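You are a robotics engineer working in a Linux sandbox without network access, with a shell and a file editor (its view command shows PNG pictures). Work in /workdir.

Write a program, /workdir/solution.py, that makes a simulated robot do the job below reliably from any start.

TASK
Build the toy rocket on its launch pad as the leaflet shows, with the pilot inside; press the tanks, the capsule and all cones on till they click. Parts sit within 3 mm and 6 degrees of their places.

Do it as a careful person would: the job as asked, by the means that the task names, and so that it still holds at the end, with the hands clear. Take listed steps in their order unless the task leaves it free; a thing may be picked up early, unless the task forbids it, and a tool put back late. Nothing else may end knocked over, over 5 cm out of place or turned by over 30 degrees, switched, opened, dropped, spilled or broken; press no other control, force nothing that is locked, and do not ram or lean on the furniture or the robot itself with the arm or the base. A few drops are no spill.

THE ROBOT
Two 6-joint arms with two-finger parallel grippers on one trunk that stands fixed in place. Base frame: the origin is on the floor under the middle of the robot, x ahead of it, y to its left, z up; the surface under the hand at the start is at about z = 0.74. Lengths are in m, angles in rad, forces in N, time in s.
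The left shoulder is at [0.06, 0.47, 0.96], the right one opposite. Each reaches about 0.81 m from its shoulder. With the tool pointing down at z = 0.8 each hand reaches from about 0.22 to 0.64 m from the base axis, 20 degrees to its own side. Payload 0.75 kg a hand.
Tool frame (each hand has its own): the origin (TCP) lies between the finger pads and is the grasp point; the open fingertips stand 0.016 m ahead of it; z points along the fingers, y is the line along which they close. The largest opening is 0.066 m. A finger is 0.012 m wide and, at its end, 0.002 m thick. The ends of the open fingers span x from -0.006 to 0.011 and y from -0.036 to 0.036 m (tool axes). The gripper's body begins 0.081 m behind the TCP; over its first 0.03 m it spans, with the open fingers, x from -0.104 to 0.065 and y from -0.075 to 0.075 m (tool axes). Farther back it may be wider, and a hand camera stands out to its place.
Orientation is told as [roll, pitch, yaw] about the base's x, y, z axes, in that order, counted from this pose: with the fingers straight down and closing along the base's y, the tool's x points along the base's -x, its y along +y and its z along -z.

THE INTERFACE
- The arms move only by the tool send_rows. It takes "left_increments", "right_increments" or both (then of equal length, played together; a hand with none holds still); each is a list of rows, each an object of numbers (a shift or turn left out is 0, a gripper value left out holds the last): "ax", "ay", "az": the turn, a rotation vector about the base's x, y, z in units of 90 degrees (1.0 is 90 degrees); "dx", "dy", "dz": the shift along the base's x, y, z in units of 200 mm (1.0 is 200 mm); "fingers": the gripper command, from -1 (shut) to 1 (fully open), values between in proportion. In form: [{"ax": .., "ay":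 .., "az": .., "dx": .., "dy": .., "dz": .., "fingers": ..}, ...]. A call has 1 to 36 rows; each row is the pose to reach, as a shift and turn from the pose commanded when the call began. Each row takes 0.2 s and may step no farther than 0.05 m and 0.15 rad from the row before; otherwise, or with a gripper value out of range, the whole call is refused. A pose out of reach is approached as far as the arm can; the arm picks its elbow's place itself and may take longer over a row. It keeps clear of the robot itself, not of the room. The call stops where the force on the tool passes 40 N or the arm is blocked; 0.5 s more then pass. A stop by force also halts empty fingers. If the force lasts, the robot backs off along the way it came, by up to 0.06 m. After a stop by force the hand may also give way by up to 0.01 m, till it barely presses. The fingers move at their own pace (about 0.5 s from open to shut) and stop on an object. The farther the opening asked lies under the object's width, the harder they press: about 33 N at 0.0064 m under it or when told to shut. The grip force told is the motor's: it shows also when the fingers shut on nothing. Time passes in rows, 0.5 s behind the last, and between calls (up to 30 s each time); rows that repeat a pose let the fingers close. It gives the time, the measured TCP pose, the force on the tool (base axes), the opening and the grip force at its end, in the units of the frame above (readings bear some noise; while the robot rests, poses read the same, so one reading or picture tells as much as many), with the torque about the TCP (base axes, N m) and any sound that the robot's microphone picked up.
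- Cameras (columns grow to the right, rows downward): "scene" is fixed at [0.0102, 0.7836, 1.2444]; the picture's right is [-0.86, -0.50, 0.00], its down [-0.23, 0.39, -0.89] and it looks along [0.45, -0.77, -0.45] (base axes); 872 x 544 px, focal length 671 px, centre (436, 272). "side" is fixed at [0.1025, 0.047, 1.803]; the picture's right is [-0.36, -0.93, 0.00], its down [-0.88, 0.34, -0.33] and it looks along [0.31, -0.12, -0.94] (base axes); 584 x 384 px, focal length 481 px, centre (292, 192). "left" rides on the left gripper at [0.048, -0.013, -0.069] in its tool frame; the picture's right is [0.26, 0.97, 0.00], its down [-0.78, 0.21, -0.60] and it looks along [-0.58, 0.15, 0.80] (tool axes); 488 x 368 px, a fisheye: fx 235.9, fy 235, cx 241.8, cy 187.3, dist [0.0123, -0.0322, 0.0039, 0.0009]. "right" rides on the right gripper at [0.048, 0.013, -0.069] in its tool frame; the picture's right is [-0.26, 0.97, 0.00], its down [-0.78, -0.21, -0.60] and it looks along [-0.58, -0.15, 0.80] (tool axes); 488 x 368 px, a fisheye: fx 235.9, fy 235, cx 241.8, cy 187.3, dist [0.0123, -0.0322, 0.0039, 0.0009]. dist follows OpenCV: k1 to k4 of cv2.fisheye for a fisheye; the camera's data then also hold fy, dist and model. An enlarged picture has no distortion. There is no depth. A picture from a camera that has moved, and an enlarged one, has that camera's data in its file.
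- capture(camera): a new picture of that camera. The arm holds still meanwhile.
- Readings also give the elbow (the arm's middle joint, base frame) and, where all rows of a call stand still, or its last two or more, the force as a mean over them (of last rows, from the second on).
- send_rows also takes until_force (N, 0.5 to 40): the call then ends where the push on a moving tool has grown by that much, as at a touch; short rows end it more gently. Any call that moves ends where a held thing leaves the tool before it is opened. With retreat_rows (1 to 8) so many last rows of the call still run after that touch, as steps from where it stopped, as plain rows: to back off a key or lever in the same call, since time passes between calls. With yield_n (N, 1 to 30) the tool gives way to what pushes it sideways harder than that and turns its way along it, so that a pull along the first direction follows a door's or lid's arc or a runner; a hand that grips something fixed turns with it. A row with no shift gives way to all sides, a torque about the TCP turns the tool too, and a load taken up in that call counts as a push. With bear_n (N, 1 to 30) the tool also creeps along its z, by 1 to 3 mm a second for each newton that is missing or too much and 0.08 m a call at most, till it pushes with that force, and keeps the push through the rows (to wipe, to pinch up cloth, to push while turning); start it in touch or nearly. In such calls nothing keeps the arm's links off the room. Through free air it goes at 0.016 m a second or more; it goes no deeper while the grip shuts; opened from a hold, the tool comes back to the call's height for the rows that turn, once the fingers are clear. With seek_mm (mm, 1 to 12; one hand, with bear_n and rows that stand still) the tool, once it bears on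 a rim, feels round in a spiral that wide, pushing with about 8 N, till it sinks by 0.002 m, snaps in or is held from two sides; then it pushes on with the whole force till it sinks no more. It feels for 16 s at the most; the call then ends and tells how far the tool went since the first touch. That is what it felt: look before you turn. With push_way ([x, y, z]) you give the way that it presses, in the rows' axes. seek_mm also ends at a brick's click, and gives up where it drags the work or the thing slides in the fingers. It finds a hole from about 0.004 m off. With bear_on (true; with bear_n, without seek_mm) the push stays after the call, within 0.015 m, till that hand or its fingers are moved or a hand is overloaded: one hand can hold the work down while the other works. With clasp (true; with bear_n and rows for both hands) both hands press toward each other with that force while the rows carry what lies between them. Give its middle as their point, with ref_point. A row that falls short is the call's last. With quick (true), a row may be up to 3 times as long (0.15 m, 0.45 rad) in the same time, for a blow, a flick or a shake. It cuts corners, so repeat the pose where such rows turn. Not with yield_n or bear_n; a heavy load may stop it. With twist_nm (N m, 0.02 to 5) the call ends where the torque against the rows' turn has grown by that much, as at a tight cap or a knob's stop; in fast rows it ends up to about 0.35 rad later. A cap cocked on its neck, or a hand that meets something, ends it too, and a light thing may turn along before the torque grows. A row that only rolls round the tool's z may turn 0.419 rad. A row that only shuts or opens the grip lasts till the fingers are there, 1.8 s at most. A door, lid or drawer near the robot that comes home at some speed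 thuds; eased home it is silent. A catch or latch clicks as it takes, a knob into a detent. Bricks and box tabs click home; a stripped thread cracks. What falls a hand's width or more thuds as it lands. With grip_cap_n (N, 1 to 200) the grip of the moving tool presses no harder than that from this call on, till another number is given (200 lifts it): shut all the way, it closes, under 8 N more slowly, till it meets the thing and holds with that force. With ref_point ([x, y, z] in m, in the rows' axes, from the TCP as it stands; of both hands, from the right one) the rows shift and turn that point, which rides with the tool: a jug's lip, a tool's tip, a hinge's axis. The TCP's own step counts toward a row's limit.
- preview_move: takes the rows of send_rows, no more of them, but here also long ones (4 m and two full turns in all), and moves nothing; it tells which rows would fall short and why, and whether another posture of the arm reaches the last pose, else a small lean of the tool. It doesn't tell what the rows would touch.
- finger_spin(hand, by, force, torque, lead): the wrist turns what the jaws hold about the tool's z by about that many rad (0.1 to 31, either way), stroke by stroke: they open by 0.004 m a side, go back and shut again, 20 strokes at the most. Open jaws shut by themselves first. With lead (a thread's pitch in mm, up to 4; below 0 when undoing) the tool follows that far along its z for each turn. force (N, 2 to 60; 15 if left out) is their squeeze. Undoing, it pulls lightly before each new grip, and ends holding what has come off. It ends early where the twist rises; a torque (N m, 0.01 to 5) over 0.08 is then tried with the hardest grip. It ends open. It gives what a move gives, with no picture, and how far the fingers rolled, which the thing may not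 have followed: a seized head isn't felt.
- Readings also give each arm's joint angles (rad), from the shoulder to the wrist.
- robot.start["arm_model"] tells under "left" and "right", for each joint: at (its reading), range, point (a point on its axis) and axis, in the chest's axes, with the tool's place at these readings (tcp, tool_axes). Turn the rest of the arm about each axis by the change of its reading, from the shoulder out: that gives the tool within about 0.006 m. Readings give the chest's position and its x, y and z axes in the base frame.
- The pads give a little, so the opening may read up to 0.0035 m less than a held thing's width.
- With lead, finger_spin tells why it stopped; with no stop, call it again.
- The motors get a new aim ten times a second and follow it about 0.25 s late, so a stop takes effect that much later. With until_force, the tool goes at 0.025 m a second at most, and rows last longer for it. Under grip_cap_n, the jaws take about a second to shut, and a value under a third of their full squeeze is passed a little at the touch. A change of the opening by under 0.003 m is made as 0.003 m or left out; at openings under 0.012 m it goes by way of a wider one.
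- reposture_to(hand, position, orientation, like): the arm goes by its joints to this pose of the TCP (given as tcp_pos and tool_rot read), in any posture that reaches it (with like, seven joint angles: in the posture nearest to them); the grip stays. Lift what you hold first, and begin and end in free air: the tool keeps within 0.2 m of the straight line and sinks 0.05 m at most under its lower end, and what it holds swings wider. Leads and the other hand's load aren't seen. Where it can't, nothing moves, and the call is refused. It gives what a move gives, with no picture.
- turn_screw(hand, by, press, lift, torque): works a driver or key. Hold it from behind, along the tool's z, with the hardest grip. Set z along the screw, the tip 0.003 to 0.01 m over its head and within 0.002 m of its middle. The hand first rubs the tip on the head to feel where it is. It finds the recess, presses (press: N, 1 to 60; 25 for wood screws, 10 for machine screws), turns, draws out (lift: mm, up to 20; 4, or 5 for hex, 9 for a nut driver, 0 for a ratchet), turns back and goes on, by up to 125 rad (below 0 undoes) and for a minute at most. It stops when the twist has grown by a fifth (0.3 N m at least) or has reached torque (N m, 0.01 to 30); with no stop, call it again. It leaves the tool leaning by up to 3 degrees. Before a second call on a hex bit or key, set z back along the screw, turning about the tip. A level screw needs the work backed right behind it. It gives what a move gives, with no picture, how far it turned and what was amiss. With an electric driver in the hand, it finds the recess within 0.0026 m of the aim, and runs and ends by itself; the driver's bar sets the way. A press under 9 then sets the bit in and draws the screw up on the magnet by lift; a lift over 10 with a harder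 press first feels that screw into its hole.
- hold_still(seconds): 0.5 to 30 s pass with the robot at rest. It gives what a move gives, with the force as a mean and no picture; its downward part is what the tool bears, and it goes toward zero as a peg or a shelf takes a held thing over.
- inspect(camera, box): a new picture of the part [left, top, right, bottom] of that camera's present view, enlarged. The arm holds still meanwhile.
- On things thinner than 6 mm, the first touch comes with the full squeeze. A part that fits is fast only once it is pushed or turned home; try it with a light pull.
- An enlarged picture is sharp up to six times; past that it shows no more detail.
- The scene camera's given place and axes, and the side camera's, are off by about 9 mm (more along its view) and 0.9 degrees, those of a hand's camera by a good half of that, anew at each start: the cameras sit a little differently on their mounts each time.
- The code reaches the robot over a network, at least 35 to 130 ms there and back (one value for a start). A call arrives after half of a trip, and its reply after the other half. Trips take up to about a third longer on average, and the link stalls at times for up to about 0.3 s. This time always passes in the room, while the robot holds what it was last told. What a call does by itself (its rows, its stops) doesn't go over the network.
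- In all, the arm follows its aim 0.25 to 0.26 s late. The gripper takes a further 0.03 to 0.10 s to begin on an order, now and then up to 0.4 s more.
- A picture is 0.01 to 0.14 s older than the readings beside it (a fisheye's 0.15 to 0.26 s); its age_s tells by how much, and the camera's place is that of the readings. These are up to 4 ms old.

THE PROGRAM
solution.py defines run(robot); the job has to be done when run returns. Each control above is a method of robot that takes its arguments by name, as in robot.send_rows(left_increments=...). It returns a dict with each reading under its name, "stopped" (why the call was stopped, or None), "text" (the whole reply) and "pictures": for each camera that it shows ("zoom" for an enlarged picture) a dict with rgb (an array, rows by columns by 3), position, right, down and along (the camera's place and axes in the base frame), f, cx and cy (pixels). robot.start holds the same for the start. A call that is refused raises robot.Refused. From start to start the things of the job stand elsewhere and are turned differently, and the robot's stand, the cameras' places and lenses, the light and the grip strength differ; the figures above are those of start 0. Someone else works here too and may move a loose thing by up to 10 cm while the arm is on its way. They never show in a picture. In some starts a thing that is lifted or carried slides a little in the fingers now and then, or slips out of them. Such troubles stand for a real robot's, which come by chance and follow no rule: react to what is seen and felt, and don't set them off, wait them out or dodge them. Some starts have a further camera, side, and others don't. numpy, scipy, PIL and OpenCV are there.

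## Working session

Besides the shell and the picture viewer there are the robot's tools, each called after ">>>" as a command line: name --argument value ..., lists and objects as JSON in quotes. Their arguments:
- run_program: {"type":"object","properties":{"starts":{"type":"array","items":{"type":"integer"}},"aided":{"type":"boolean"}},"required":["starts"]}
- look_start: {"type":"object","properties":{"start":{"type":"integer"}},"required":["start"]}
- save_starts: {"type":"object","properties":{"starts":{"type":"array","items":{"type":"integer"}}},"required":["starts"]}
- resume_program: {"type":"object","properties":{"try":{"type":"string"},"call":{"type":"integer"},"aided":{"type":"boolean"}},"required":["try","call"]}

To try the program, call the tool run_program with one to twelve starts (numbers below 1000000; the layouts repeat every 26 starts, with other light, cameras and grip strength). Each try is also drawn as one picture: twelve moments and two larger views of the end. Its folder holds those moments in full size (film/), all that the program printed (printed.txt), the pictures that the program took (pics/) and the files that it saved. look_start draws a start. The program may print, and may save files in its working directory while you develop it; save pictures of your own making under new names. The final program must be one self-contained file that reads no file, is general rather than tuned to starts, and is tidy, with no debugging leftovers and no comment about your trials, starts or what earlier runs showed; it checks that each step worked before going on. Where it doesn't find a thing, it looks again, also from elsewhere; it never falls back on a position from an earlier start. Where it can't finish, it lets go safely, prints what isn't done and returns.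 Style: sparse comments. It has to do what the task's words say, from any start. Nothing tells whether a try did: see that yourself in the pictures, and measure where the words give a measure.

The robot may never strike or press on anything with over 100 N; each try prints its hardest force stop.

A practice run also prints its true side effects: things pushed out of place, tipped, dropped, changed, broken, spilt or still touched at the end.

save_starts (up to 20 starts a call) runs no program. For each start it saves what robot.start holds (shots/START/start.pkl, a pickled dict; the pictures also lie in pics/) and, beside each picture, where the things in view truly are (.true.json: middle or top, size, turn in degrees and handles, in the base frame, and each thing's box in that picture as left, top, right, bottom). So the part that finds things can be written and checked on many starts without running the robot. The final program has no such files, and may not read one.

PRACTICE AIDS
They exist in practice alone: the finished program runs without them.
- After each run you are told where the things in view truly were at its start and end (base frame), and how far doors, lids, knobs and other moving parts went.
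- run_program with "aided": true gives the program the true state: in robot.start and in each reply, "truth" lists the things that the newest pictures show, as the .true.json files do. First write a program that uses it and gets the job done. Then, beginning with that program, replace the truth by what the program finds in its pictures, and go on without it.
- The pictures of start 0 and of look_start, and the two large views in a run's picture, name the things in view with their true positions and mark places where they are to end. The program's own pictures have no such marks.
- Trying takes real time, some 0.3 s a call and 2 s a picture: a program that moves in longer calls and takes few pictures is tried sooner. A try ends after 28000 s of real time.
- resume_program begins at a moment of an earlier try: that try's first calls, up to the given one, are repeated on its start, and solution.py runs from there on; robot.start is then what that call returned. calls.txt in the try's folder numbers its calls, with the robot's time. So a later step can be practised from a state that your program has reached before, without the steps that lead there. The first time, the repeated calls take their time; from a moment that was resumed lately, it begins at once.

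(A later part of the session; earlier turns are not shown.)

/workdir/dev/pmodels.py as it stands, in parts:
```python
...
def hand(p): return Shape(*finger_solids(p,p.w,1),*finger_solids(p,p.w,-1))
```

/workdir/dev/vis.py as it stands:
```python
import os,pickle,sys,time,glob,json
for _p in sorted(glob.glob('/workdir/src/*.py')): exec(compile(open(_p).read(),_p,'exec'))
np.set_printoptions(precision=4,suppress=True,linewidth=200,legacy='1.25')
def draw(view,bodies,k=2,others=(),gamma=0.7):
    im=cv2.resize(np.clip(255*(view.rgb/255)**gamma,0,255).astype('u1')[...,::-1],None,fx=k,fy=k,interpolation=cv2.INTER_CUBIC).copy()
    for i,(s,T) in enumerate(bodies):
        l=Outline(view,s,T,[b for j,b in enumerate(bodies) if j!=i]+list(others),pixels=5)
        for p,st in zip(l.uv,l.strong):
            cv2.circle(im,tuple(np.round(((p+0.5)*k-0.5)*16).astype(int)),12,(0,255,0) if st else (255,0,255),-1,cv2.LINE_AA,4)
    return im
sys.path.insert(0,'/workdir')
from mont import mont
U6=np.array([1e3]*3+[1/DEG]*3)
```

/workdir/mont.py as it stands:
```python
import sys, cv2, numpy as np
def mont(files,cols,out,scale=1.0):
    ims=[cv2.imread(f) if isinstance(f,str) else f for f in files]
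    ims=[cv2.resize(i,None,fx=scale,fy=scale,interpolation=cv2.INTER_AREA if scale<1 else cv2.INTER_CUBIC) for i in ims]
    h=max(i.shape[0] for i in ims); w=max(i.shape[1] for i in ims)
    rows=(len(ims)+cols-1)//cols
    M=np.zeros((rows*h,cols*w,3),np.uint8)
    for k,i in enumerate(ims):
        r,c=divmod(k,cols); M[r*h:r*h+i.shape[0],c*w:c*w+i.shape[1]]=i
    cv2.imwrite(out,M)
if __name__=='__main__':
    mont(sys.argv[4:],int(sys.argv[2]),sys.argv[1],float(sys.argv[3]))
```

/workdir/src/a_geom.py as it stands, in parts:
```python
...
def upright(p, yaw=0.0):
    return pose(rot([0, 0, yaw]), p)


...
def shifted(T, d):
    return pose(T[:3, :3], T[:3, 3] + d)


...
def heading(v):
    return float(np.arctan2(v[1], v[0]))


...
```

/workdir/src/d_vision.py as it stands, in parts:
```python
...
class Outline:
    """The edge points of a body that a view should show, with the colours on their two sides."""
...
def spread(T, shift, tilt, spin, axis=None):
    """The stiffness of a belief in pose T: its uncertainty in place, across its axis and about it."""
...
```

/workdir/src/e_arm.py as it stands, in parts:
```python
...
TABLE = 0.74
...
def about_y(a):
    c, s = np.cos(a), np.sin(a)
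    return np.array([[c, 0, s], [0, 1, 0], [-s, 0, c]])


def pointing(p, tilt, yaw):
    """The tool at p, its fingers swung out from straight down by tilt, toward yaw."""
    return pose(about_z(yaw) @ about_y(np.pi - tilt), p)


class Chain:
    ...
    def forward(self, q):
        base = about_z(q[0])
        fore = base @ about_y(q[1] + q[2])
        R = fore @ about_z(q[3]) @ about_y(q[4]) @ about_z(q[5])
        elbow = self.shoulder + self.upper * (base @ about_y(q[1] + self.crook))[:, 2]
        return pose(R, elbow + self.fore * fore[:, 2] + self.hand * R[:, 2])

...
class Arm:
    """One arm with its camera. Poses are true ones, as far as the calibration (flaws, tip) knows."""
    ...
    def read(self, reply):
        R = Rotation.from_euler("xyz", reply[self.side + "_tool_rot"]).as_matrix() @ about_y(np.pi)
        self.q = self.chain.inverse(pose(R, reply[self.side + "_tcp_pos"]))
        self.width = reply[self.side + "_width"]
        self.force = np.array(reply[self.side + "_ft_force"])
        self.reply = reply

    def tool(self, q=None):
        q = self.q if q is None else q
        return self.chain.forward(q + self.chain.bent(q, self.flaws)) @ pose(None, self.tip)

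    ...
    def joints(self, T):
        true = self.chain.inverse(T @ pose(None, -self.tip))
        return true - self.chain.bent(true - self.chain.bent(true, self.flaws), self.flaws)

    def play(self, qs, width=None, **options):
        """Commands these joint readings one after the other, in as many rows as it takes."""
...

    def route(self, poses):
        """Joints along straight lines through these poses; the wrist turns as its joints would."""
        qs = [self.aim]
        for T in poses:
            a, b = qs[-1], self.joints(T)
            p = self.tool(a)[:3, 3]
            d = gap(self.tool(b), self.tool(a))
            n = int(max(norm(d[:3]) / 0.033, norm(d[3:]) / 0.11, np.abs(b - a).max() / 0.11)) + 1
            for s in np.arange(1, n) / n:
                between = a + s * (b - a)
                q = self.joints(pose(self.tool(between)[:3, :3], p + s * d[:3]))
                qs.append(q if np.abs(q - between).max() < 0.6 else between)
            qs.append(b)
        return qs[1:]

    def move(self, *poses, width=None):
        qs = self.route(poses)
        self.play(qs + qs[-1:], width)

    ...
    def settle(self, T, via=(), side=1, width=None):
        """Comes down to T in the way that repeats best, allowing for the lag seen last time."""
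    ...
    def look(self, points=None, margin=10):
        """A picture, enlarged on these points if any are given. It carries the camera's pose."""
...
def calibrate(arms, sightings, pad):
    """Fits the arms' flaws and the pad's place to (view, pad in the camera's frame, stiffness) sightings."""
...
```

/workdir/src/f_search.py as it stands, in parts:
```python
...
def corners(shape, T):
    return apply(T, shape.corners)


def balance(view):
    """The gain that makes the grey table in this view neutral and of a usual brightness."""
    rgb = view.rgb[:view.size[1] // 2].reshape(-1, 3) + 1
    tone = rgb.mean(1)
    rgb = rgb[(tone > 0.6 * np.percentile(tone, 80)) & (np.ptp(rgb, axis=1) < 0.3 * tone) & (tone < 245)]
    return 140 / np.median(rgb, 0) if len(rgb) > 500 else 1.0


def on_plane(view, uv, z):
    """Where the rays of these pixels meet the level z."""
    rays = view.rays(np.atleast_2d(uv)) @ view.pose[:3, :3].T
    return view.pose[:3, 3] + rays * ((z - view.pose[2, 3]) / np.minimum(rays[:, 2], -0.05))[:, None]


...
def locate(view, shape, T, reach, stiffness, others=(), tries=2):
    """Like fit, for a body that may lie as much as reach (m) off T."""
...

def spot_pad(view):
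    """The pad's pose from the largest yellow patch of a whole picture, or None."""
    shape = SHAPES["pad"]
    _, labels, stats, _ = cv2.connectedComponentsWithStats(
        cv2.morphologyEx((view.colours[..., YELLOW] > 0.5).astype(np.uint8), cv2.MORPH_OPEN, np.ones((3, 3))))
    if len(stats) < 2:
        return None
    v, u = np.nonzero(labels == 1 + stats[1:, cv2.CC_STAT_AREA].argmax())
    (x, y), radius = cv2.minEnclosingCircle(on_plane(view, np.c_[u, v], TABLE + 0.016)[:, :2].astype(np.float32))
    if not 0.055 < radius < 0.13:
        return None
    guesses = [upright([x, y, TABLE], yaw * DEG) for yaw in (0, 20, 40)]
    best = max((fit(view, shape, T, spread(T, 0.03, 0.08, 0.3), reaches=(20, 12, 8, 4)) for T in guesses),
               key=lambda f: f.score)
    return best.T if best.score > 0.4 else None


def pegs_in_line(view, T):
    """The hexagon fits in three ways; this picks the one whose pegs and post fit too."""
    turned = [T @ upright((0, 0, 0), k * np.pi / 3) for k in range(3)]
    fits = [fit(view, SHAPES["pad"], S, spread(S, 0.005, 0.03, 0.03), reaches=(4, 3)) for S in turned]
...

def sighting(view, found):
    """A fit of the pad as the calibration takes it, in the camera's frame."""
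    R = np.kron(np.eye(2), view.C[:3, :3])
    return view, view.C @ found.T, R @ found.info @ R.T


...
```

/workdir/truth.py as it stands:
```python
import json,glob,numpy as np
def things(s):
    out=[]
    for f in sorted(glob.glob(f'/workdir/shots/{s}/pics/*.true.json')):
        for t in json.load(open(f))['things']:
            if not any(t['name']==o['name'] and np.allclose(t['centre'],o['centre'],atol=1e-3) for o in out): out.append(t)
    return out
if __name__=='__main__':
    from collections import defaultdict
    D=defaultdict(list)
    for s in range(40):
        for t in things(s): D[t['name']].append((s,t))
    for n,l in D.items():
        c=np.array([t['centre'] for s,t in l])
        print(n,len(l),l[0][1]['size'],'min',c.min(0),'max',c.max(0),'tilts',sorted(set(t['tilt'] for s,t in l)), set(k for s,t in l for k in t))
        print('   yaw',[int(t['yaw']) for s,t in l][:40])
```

```bash
cd /workdir; ls -la --time-style=full-iso runs/010_start5 runs/010_start30 | cut -c30-; head -8 runs/010_start30/printed.txt; head -4 runs/010_start5/printed.txt; python - <<'E'
import pickle
st=pickle.load(open('/workdir/shots/30/start.pkl','rb')); print(st['text'][-750:])
E
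```

```text
 4096 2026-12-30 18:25:09.375736698 +0000 .
 4096 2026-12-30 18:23:53.351793723 +0000 ..
 1201 1970-01-01 00:00:00.000000000 +0000 calls.txt
 4096 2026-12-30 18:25:09.347736697 +0000 film
56942 1970-01-01 00:00:00.000000000 +0000 film.png
54059 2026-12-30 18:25:04.123736506 +0000 log.pkl
 4096 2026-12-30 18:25:00.082661915 +0000 pics
 2572 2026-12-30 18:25:04.045162589 +0000 printed.txt
 2399 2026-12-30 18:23:53.351793723 +0000 solution.py



 4096 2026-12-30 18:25:06.759736602 +0000 .
 4096 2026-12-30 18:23:53.351793723 +0000 ..
 1201 1970-01-01 00:00:00.000000000 +0000 calls.txt
 4096 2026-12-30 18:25:06.739736601 +0000 film
67327 1970-01-01 00:00:00.000000000 +0000 film.png
66189 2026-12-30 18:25:01.427736407 +0000 log.pkl
 4096 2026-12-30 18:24:57.870775587 +0000 pics
 2579 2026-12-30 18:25:01.365808829 +0000 printed.txt
 2399 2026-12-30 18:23:53.356420292 +0000 solution.py
left 0 [-0.4  3.   7.8 -1.   0.1 -0.1] [-0.0083  0.024  -0.0026 -0.0135 -0.0026 -0.0155]
gain [0.7452 0.7398 0.7642]
  pad 0.72 360 [  0.    0.  -11.8   3.    1.4   0. ]
left 1 [-0.3  2.2  5.2 -0.5  1.3 -0.3] [-0.03    0.0195  0.0217 -0.03   -0.03   -0.03  ]
  pad 0.83 63 [ 0.9  7.3  1.5  0.2 -0.6  0.2]
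left 2 [ -4.8 -14.   -6.1  -2.2   1.8  -2.3] [-0.0162  0.0028  0.0198  0.0189 -0.03    0.0104]
  pad 0.45 78 [-0.1 -4.1  0.1  0.2  1.6 -0.9]
left 3 [-6.1 -6.   0.3 -2.1  0.5 -1.5] [-0.0146  0.0176 -0.0026 -0.0223 -0.0066 -0.0218]
left 0 [ 0.7  2.9  4.1  0.9 -0.7  0.2] [ 0.0045  0.0038  0.007   0.0184 -0.0225  0.0059]
gain [0.976  1.0029 1.0434]
  pad 0.27 323 [  0.    0.  -17.9  -4.1   5.9   0.2]
left 1 [ 1.8 -1.8  3.7 -1.  -1.   0.2] [ 0.0003  0.0132  0.0082  0.0052 -0.0104  0.0012]
clock: 0.0
left_tcp_pos: [0.287, 0.0356, 1.071]
left_tool_rot: [0.021, 0.01, -0.005]
left_ft_force: [-0.2, -0.1, -0.9]
left_wrist_torque: [-0.07, -0.02, -0.01]
left_width: 0.0661
left_grasp_force: 0.0
left_joint angles: [1.089, 0.55, 0.0, 0.731, 0.0, 1.883, 1.084]
left_elbow: [0.156, 0.286, 1.1849]
right_tcp_pos: [0.3472, -0.3688, 1.0683]
right_tool_rot: [-0.006, 0.014, 0.002]
right_ft_force: [0.9, -0.8, 0.7]
right_wrist_torque: [-0.03, -0.02, -0.04]
right_width: 0.0661
right_grasp_force: 0.1
right_joint angles: [0.339, -0.171, 0.0, 1.735, 0.0, 1.593, 0.335]
right_elbow: [0.0671, -0.467, 1.266]
chest position: [0.0002, -0.0002, 0.96]
chest axes: [[1.0, 0.0, 0.0], [0.0, 1.0, 0.0], [0.0, 0.0, 1.0]]
```

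View /workdir/runs/010_start30/film.png

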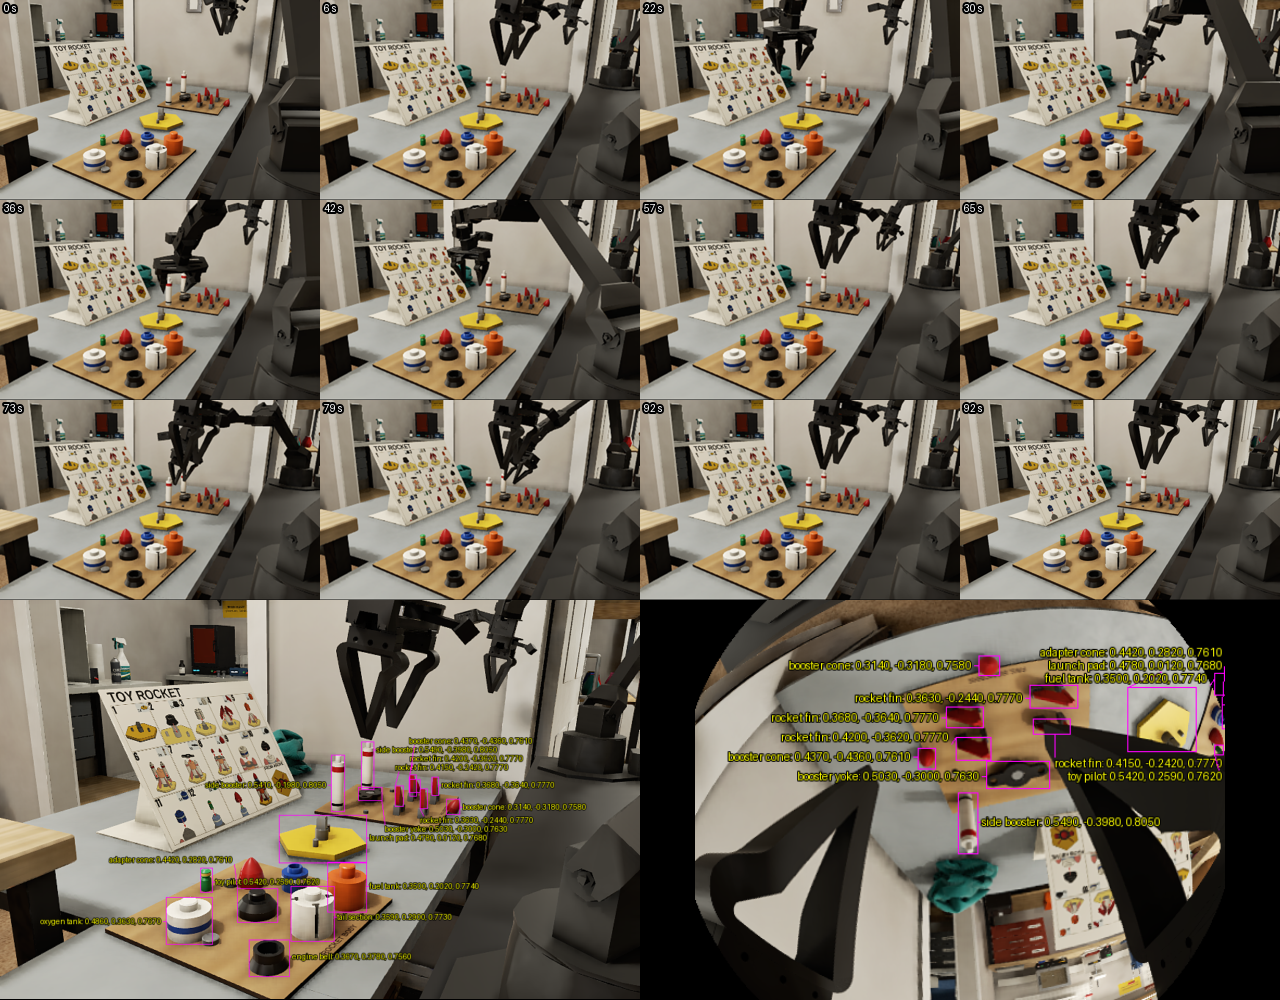

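```bash
cd /workdir; cat > dev/t_spot.py <<'E'
from vis import *
from truth import things
class R: pass
def load(run):
    arms,views,sights,pad=pickle.load(open(run+'/log.pkl','rb'))
E
ls runs/010_start5/pics | head -30 | tr '\n' ' '; python mont.py v/a.png 3 0.9 runs/010_start5/pics/00{2_left,3_zoom,4_left,5_zoom}.png runs/010_start5/pics/01{2,5}_zoom.png
```

```text
000_left.json 000_left.png 000_right.json 000_right.png 000_scene.json 000_scene.png 000_side.json 000_side.png 005_left.json 005_left.png 006_left.json 006_left.png 007_zoom.json 007_zoom.png 010_left.json 010_left.png 011_zoom.json 011_zoom.png 013_left.json 013_left.png 014_zoom.json 014_zoom.png 017_left.json 017_left.png 018_zoom.json 018_zoom.png 020_zoom.json 020_zoom.png 022_zoom.json 022_zoom.png [ WARN:0@0.007] global loadsave.cpp:275 findDecoder imread_('runs/010_start5/pics/002_left.png'): can't open/read file: check file path/integrity
[ WARN:0@0.007] global loadsave.cpp:275 findDecoder imread_('runs/010_start5/pics/003_zoom.png'): can't open/read file: check file path/integrity
[ WARN:0@0.007] global loadsave.cpp:275 findDecoder imread_('runs/010_start5/pics/004_left.png'): can't open/read file: check file path/integrity
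[ WARN:0@0.007] global loadsave.cpp:275 findDecoder imread_('runs/010_start5/pics/005_zoom.png'): can't open/read file: check file path/integrity
[ WARN:0@0.007] global loadsave.cpp:275 findDecoder imread_('runs/010_start5/pics/012_zoom.png'): can't open/read file: check file path/integrity
[ WARN:0@0.007] global loadsave.cpp:275 findDecoder imread_('runs/010_start5/pics/015_zoom.png'): can't open/read file: check file path/integrity
Traceback (most recent call last):
  File "/workdir/mont.py", line 12, in <module>
    mont(sys.argv[4:],int(sys.argv[2]),sys.argv[1],float(sys.argv[3]))
    ~~~~^^^^^^^^^^^^^^^^^^^^^^^^^^^^^^^^^^^^^^^^^^^^^^^^^^^^^^^^^^^^^^
  File "/workdir/mont.py", line 4, in mont
    ims=[cv2.resize(i,None,fx=scale,fy=scale,interpolation=cv2.INTER_AREA if scale<1 else cv2.INTER_CUBIC) for i in ims]
         ~~~~~~~~~~^^^^^^^^^^^^^^^^^^^^^^^^^^^^^^^^^^^^^^^^^^^^^^^^^^^^^^^^^^^^^^^^^^^^^^^^^^^^^^^^^^^^^^^
cv2.error: OpenCV(4.12.0) /io/opencv/modules/imgproc/src/resize.cpp:4208: error: (-215:Assertion failed) !ssize.empty() in function 'resize'
```

View /workdir/v/a.png

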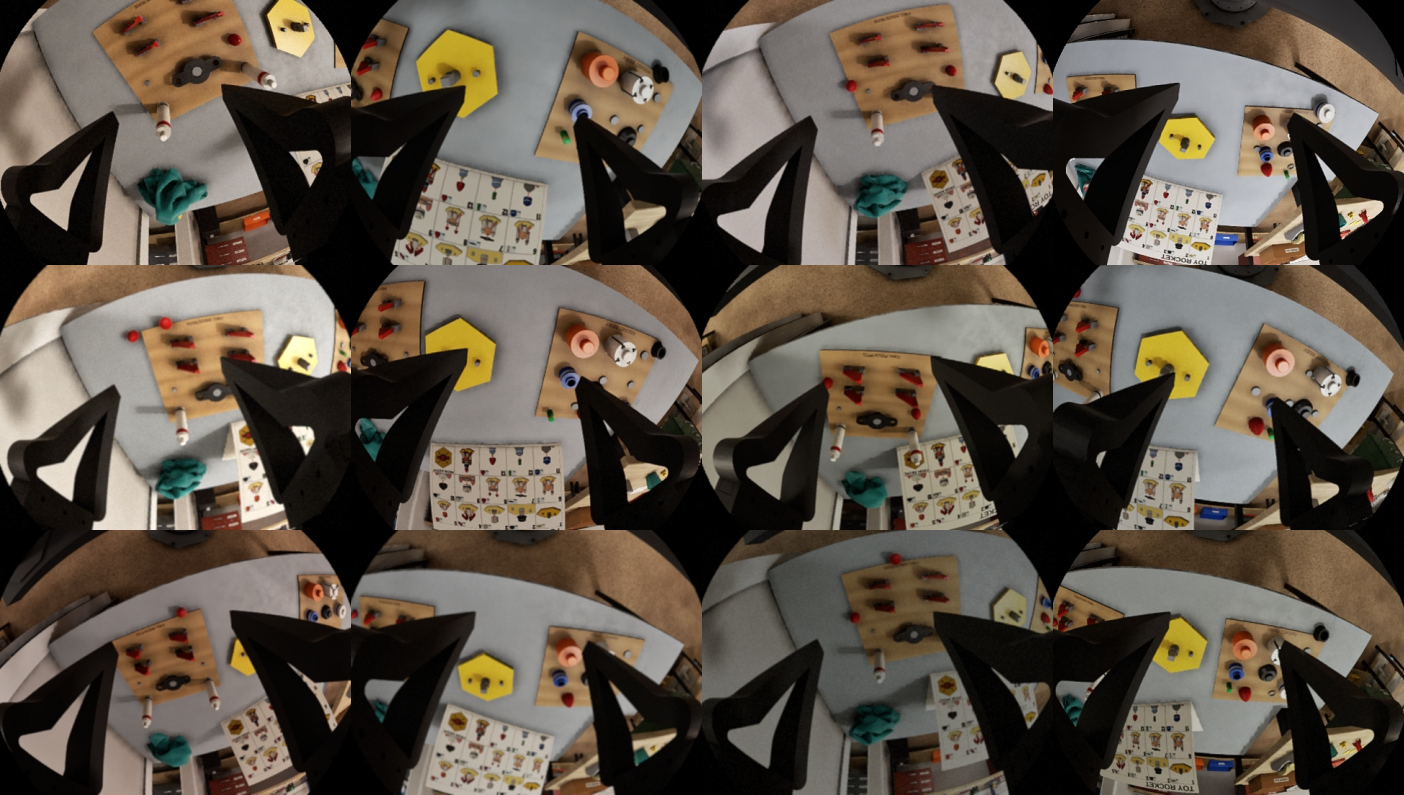

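```bash
cd /workdir; python mont.py v/a.png 3 0.9 runs/010_start5/pics/0{06_left,07_zoom,10_left,11_zoom,17_left,18_zoom}.png
```

```text
(no output)
```

View /workdir/v/a.png

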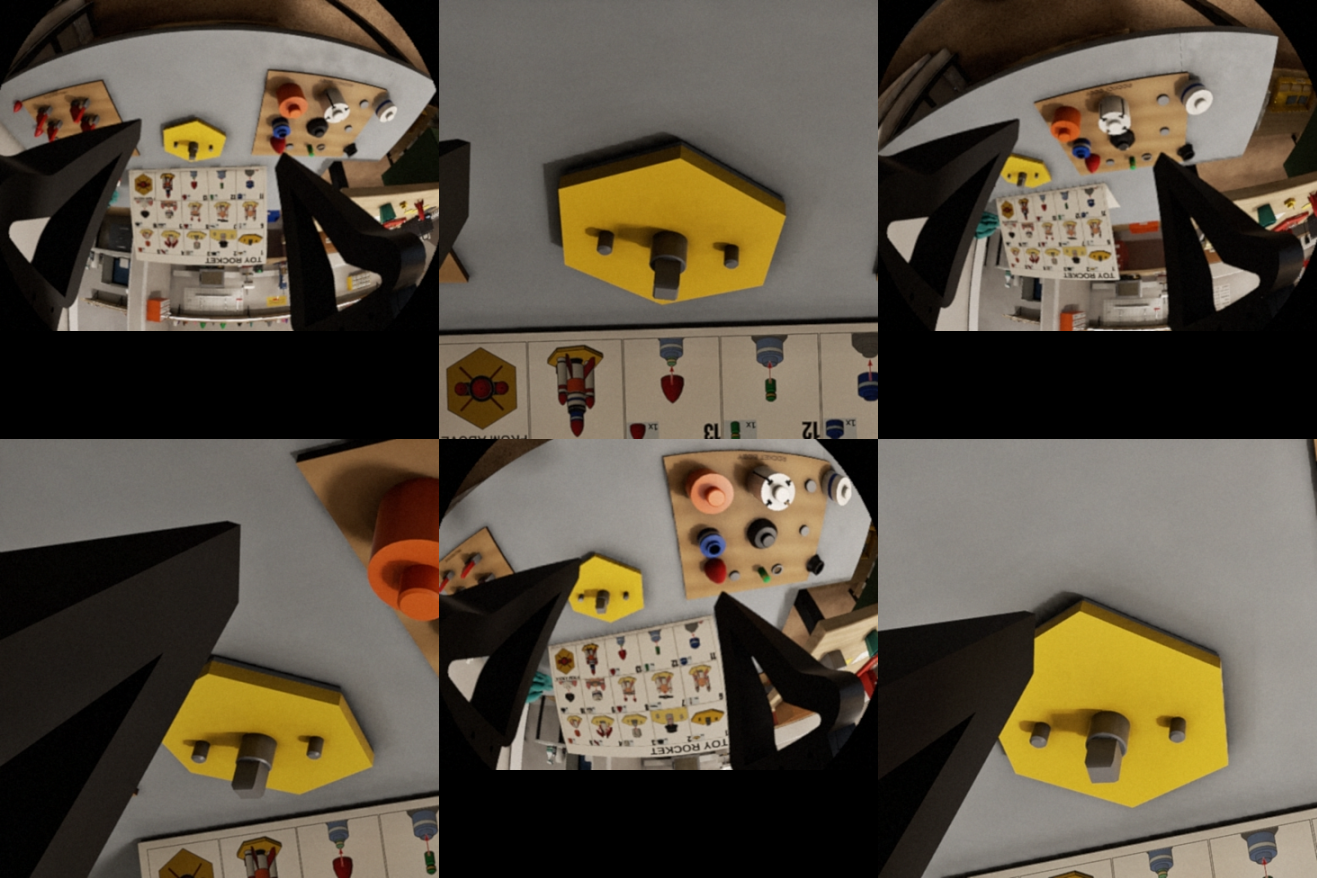

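```bash
cd /workdir; python - <<'E'
import re
p='src/f_search.py'; s=open(p).read()
a=s.index('def spot_pad'); b=s.index('def sighting')
s=s[:a]+'''def spot_pad(view):
    """Where the largest yellow patch of a whole picture lies, if it has the pad's size."""
    yellow = cv2.morphologyEx((view.colours[..., YELLOW] > 0.5).astype(np.uint8), cv2.MORPH_OPEN, np.ones((3, 3)))
    _, labels, stats, _ = cv2.connectedComponentsWithStats(yellow)
    for label in 1 + np.argsort(-stats[1:, cv2.CC_STAT_AREA])[:3]:
        v, u = np.nonzero(labels == label)
        (x, y), r = cv2.minEnclosingCircle(on_plane(view, np.c_[u, v], TABLE + 0.016)[:, :2].astype(np.float32))
        if 0.055 < r < 0.13 and len(u) > 300:
            return upright([x, y, TABLE])
    return None


def turned_pad(view, T, others=()):
    """The pad near T, however it is turned."""
    guesses = [T @ upright((0, 0, 0), k * 15 * DEG) for k in range(12)]
    return max((locate(view, SHAPES["pad"], S, 0.025, spread(S, 0.02, 0.04, 0.15), others, 1) for S in guesses),
               key=lambda f: f.score)


'''+s[b:]
open(p,'w').write(s)
p='src/e_arm.py'; s=open(p).read()
s=s.replace('''    def route(self, poses):''','''    def reset(self, q):
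        """Goes to q by an absolute command, so that the commanded pose is known again."""
        T = self.chain.forward(q)
        angles = Rotation.from_matrix(T[:3, :3] @ about_y(np.pi)).as_euler("xyz")
        self.read(self.robot.reposture_to(hand=self.side, position=T[:3, 3].tolist(), orientation=angles.tolist()))
        self.aim = q

    def route(self, poses):''')
open(p,'w').write(s)
E
cat > dev/wrap.py <<'E'
import re,time
class Logged:
    """dev wrapper: counts calls, prints unusual reply text"""
    STD=re.compile(r'^(clock|left_|right_|chest)')
    def __init__(s,robot,n=0): s.r=robot; s.start=robot.start; s.Refused=robot.Refused; s.n=n; s.t=0; s.quiet=False
    def __getattr__(s,k):
        if k.startswith('__') or k=='r': raise AttributeError(k)
        f=getattr(s.r,k)
        def call(**kw):
            t=time.time(); s.n+=1; r=f(**kw); s.t+=time.time()-t
            if k not in('capture','inspect'):
                x=[l for l in r['text'].split('\n') if l.strip() and not s.STD.match(l)]
                if x or r['stopped']: print(f'   [{s.n} {k}]',r['stopped'],' | '.join(x)[:300])
            return r
        return call
E
cat > solution.py <<'E'
import sys; sys.path.insert(0,'/workdir/dev')
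from vis import *
from wrap import Logged
def run(robot):
    robot=Logged(robot)
    t0=time.time(); arms=[Arm(robot,s) for s in ('left','right')]; views=[]; sights=[]; pad=None; dyn=[]
    def rec(a,tag): dyn.append((tag,a.side,a.aim.copy(),a.q.copy(),np.array(a.reply[a.side+'_mean force'] if a.side+'_mean force' in a.reply else a.force),np.array(a.reply[a.side+'_wrist_torque'])))
    def home(a): return pointing([0.3,0.33*a.sign,1.03],10*DEG,0)
    for a in arms: a.reset(a.joints(home(a))); print((a.aim-a.q).round(4),a.reply['clock']); rec(a,'reset')
    for a in arms:
        s=a.sign
        for i in range(5):
            if i==0: T=pointing([0.34,0.15*s,1.02],5*DEG,0)
            else:
                x,y,z,t,az=[(-0.10,0.08,0.95,10,-15),(-0.14,0.32,0.99,5,0),(-0.02,0.38,0.98,15,-65),(-0.06,0.22,0.98,10,45)][i-1]
                T=pointing([pad[0,3]+x,pad[1,3]+y*s,z],t*DEG,az*s*DEG)
            a.settle(T,via=[shifted(T,0.03*UP)]); rec(a,'settle')
            print(a.side,i,(gap(a.tool(),T)*U6).round(1),a.lag.round(4))
            v=a.look()
            if i==0: a.gain=balance(v); v=a.look()
            views.append(v)
            guess=pad if pad is not None else spot_pad(v)
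            if Outline(v,SHAPES['pad'],v.C@guess,[(v.hand[0],v.C@v.hand[1])]).strong.sum()<20: continue
            z=a.look(corners(SHAPES['pad'],guess),15)
            f=turned_pad(z,guess) if pad is None else locate(z,SHAPES['pad'],guess,0.04,spread(guess,0.02,0.04,0.06))
            if pad is None: pad=upright(f.T[:3,3]*[1,1,0]+[0,0,TABLE],heading(f.T[:3,0]))
            print('  pad',round(f.score,2),round(f.count),(gap(f.T,pad)*U6).round(1))
            if f.score>0.45: sights.append(sighting(z,f)); pad=calibrate(arms,sights,pad)
        print(a.side,(a.flaws[:6]/DEG).round(2),(a.flaws[6:12]*U6).round(2),(a.flaws[12:]/DEG).round(2)); a.move(shifted(a.tool(),0.05*UP),home(a)); rec(a,'move')
    print(pad[:3,3],heading(pad[:3,0])/DEG,time.time()-t0)
    a=arms[1]
    for tilt,az in ((0,50),(25,20)):
        T=pointing([pad[0,3]-0.12,pad[1,3]-0.04,TABLE+0.03],tilt*DEG,az*DEG)
        for k in range(4):
            a.settle(T,via=[shifted(T,0.15*UP)] if k==0 else (),width=0); rec(a,'settle'); print('rep',(gap(a.tool(),T)*U6).round(1),a.lag.round(4))
        T0=a.tool(a.aim)
        for d in (10,20,25,30,35,40,45):
            try: a.play([a.joints(shifted(T0,-d*MM*UP))]*3)
            except Trouble as e: print(e); break
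            rec(a,'press'); print(d,(gap(a.tool(),T)*U6).round(1),dyn[-1][4],dyn[-1][5])
        a.move(shifted(T,0.15*UP)); rec(a,'move')
    for a in arms: a.robot=None
    for v in views+[s[0] for s in sights]: v.colours=None; v.rgb=v.rgb.astype('f2')
    pickle.dump((arms,views,sights,pad,dyn),open('log.pkl','wb'))
E
```

```text
(no output)
```

>>> run_program --starts '[5,30]'

```text
start 5: the program ran to its end; ended at 99 s after 56 calls; force stops 1, the hardest at 40 N; side effects: none; picture: runs/011_start5/film.png
truly, at the start (base frame, m): launch pad middle [0.619, 0.086, 0.768], turned -101.0 degrees; engine bell middle [0.632, 0.504, 0.755], turned 160.0 degrees; tail section middle [0.468, 0.365, 0.773], turned -90.0 degrees; rocket fin middle [0.465, -0.144, 0.777], turned -90.0 degrees; rocket fin middle [0.465, -0.264, 0.777], turned -90.0 degrees; rocket fin middle [0.517, -0.145, 0.777], turned -90.0 degrees; rocket fin middle [0.517, -0.265, 0.777], turned -90.0 degrees; side booster middle [0.646, -0.107, 0.805], turned -90.0 degrees; side booster middle [0.645, -0.307, 0.805], turned -90.0 degrees; booster yoke middle [0.603, -0.206, 0.763], turned -90.0 degrees; toy pilot middle [0.631, 0.374, 0.762], turned -16.0 degrees; fuel tank middle [0.468, 0.277, 0.774], turned -90.0 degrees; booster cone middle [0.429, -0.362, 0.755], turned 36.0 degrees; booster cone middle [0.533, -0.35, 0.759], turned -86.0 degrees; oxygen tank middle [0.461, 0.509, 0.766], turned 122.0 degrees; adapter cone middle [0.552, 0.365, 0.761], turned -90.0 degrees
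truly, at the end (base frame, m): launch pad middle [0.619, 0.086, 0.768], turned -101.0 degrees; engine bell middle [0.632, 0.504, 0.755], turned 160.0 degrees; tail section middle [0.468, 0.365, 0.773], turned -90.0 degrees; rocket fin middle [0.465, -0.144, 0.777], turned -90.0 degrees; rocket fin middle [0.465, -0.264, 0.777], turned -90.0 degrees; rocket fin middle [0.517, -0.145, 0.777], turned -90.0 degrees; rocket fin middle [0.517, -0.265, 0.777], turned -90.0 degrees; side booster middle [0.646, -0.107, 0.805], turned -90.0 degrees; side booster middle [0.645, -0.307, 0.805], turned -90.0 degrees; booster yoke middle [0.603, -0.206, 0.763], turned -90.0 degrees; toy pilot middle [0.631, 0.374, 0.762], turned -16.0 degrees; fuel tank middle [0.468, 0.277, 0.774], turned -90.0 degrees; booster cone middle [0.429, -0.362, 0.755], turned 36.0 degrees; booster cone middle [0.533, -0.35, 0.759], turned -86.0 degrees; oxygen tank middle [0.461, 0.509, 0.766], turned 122.0 degrees; adapter cone middle [0.552, 0.365, 0.761], turned -90.0 degrees
3.665] | stops so far: 1, the hardest at 40 N
rep [-2.2 -6.6 14.1  0.6 -1.8  0.1] [-0.007   0.005  -0.002   0.0176  0.003   0.005 ]
   [46 send_rows] None right joints allow a turn about the tool's z of: [2.269, -3.665] | stops so far: 1, the hardest at 40 N
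rep [ -6.7 -11.7  -3.7  -0.5   0.3  -0.2] [-0.0054 -0.0052  0.008   0.0181 -0.0066  0.0051]
   [47 send_rows] None right joints allow a turn about the tool's z of: [2.269, -3.665] | stops so far: 1, the hardest at 40 N
rep [-7.5 -8.8 -0.3 -0.  -0.2  0. ] [-0.0078 -0.0083  0.0124  0.0222 -0.0073  0.008 ]
   [48 send_rows] None right joints allow a turn about the tool's z of: [2.269, -3.665] | stops so far: 1, the hardest at 40 N
rep [ -6.3 -10.1  -1.8   0.1   0.    0.2] [-0.0055 -0.0097  0.0093  0.0188  0.0001  0.0022]
   [49 send_rows] None right joints allow a turn about the tool's z of: [2.269, -3.665] | stops so far: 1, the hardest at 40 N
10 [-5.4 -9.3 -5.7  0.5 -0.3  0.1] [-1.51 -1.92  2.27] [-0.11  0.11  0.01]
   [50 send_rows] None right joints allow a turn about the tool's z of: [2.269, -3.665] | stops so far: 1, the hardest at 40 N
20 [ -5.7  -9.7 -10.2   0.4  -0.3  -0.1] [-11.02 -13.09   9.67] [-0.21  0.25  0.  ]
   [51 send_rows] None right joints allow a turn about the tool's z of: [2.269, -3.665] | stops so far: 1, the hardest at 40 N
25 [ -5.1  -8.7 -10.    0.6  -0.5  -0. ] [ -9.42 -10.77  12.4 ] [-0.28  0.29  0.01]
   [52 send_rows] None right joints allow a turn about the tool's z of: [2.269, -3.665] | stops so far: 1, the hardest at 40 N
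30 [ -4.3  -7.4 -10.4   0.9  -0.8  -0.1] [-6.15 -5.71 14.  ] [-0.3   0.32 -0.02]
   [53 send_rows] None right joints allow a turn about the tool's z of: [0.0, 0.0] | stops so far: 1, the hardest at 40 N
35 [ -4.3  -7.2 -10.5   1.   -1.2  -0.2] [-3.64 -1.31 18.34] [-0.42  0.46  0.  ]
   [54 send_rows] None right joints allow a turn about the tool's z of: [0.0, 0.0] | stops so far: 1, the hardest at 40 N
40 [ -4.3  -7.1 -10.6   1.2  -1.5  -0.1] [-6.18 -3.47 21.25] [-0.5   0.47 -0.03]
   [55 send_rows] None right hand out of reach, approached as far as the arm can: row 1 (row 1: joint 2 at its end (1 is at the shoulder); short by 0.006 m and 0.0 rad) | right joints allow a turn about the tool's z of: [2.269, -3.84] | stops so far: 1, the hardest at 40 N
45 [ -4.3  -7.  -10.4   1.2  -1.5  -0.1] [-6.1 -3.7 21.7] [-0.49  0.45 -0.06]
   [56 send_rows] None right joints allow a turn about the tool's z of: [2.269, -3.665] | stops so far: 1, the hardest at 40 N

start 30: the program ran to its end; ended at 90 s after 53 calls; force stops 2, the hardest at 46 N; side effects: none; picture: runs/011_start30/film.png
truly, at the start (base frame, m): launch pad middle [0.478, 0.012, 0.768], turned -79.0 degrees; engine bell middle [0.367, 0.378, 0.756], turned -96.0 degrees; tail section middle [0.359, 0.29, 0.773], turned -96.0 degrees; rocket fin middle [0.363, -0.244, 0.777], turned -88.0 degrees; rocket fin middle [0.368, -0.364, 0.777], turned -88.0 degrees; rocket fin middle [0.415, -0.242, 0.777], turned -88.0 degrees; rocket fin middle [0.42, -0.362, 0.777], turned -88.0 degrees; side booster middle [0.541, -0.198, 0.805], turned -88.0 degrees; side booster middle [0.549, -0.398, 0.805], turned -88.0 degrees; booster yoke middle [0.503, -0.3, 0.763], turned -88.0 degrees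; toy pilot middle [0.542, 0.259, 0.762], turned -174.0 degrees; fuel tank middle [0.35, 0.202, 0.774], turned -96.0 degrees; booster cone middle [0.314, -0.318, 0.758], turned 13.0 degrees; booster cone middle [0.437, -0.436, 0.761], turned 74.0 degrees; oxygen tank middle [0.486, 0.363, 0.767], turned 161.0 degrees; adapter cone middle [0.442, 0.282, 0.761], turned -96.0 degrees
truly, at the end (base frame, m): launch pad middle [0.478, 0.012, 0.768], turned -79.0 degrees; engine bell middle [0.367, 0.378, 0.756], turned -96.0 degrees; tail section middle [0.359, 0.29, 0.773], turned -96.0 degrees; rocket fin middle [0.363, -0.244, 0.777], turned -88.0 degrees; rocket fin middle [0.368, -0.364, 0.777], turned -88.0 degrees; rocket fin middle [0.415, -0.242, 0.777], turned -88.0 degrees; rocket fin middle [0.42, -0.362, 0.777], turned -88.0 degrees; side booster middle [0.541, -0.198, 0.805], turned -88.0 degrees; side booster middle [0.549, -0.398, 0.805], turned -88.0 degrees; booster yoke middle [0.503, -0.3, 0.763], turned -88.0 degrees; toy pilot middle [0.542, 0.259, 0.762], turned -174.0 degrees; fuel tank middle [0.35, 0.202, 0.774], turned -96.0 degrees; booster cone middle [0.314, -0.318, 0.758], turned 13.0 degrees; booster cone middle [0.437, -0.436, 0.761], turned 74.0 degrees; oxygen tank middle [0.486, 0.363, 0.767], turned 161.0 degrees; adapter cone middle [0.442, 0.282, 0.761], turned -96.0 degrees
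d): the force on the tool passed its limit at 40 N (the readings are from after the stop); the commanded pose is now the measured one
   [44 send_rows] None right joints allow a turn about the tool's z of: [2.793, -3.142] | stops so far: 1, the hardest at 40 N
   [45 send_rows] None right joints allow a turn about the tool's z of: [1.745, -4.189] | stops so far: 1, the hardest at 40 N
rep [ 4.9  6.1 14.3  1.  -1.5 -0.3] [-0.0112  0.0075  0.0091  0.0223 -0.0158  0.0128]
   [46 send_rows] None right joints allow a turn about the tool's z of: [1.745, -4.189] | stops so far: 1, the hardest at 40 N
rep [-0.4 -0.  -0.2 -0.1  0.1 -0.1] [-0.0121  0.007   0.0099  0.0214 -0.0184  0.0143]
   [47 send_rows] None right joints allow a turn about the tool's z of: [1.745, -4.189] | stops so far: 1, the hardest at 40 N
rep [-0.   1.   1.4 -0.  -0.  -0.2] [-0.0141  0.0072  0.0154  0.0206 -0.0261  0.0171]
   [48 send_rows] None right joints allow a turn about the tool's z of: [1.745, -4.189] | stops so far: 1, the hardest at 40 N
rep [-0.7 -1.4 -0.9  0.   0.1  0.2] [-0.0129  0.01    0.0063  0.0213 -0.0184  0.0154]
   [49 send_rows] None right joints allow a turn about the tool's z of: [1.745, -4.189] | stops so far: 1, the hardest at 40 N
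10 [ -1.   -2.7 -10.4  -0.2   0.2   0.1] [-2.8  -2.58  6.38] [-0.07  0.1   0.07]
   [50 send_rows] None right joints allow a turn about the tool's z of: [1.745, -4.189] | stops so far: 1, the hardest at 40 N
20 [ -0.9  -2.4 -10.6  -0.2  -0.1  -0.1] [ -9.22 -10.13  20.36] [-0.23  0.29  0.02]
   [51 send_rows] None right joints allow a turn about the tool's z of: [1.745, -4.189] | stops so far: 1, the hardest at 40 N
25 [ -0.9  -2.3 -10.6  -0.2  -0.4  -0. ] [-13.31 -16.14  28.88] [-0.57  0.37 -0.01]
   [52 send_rows] stopped in row 3 (right hand): the force on the tool passed its limit at 46 N (the readings are from after the stop); the commanded pose is now the measured one right joints allow a turn about the tool's z of: [1.745, -4.189] | stops so far: 2, the hardest at 46 N | stopped in row 3 (right hand): the force on the tool passed its limit at 46 N (the readings are from after the stop); the commanded pose is now the measured one
the right arm stopped: stopped in row 3 (right hand): the force on the tool passed its limit at 46 N (the readings are from after the stop); the commanded pose is now the measured one
   [53 send_rows] None right joints allow a turn about the tool's z of: [2.094, -4.014] | stops so far: 2, the hardest at 46 N
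```

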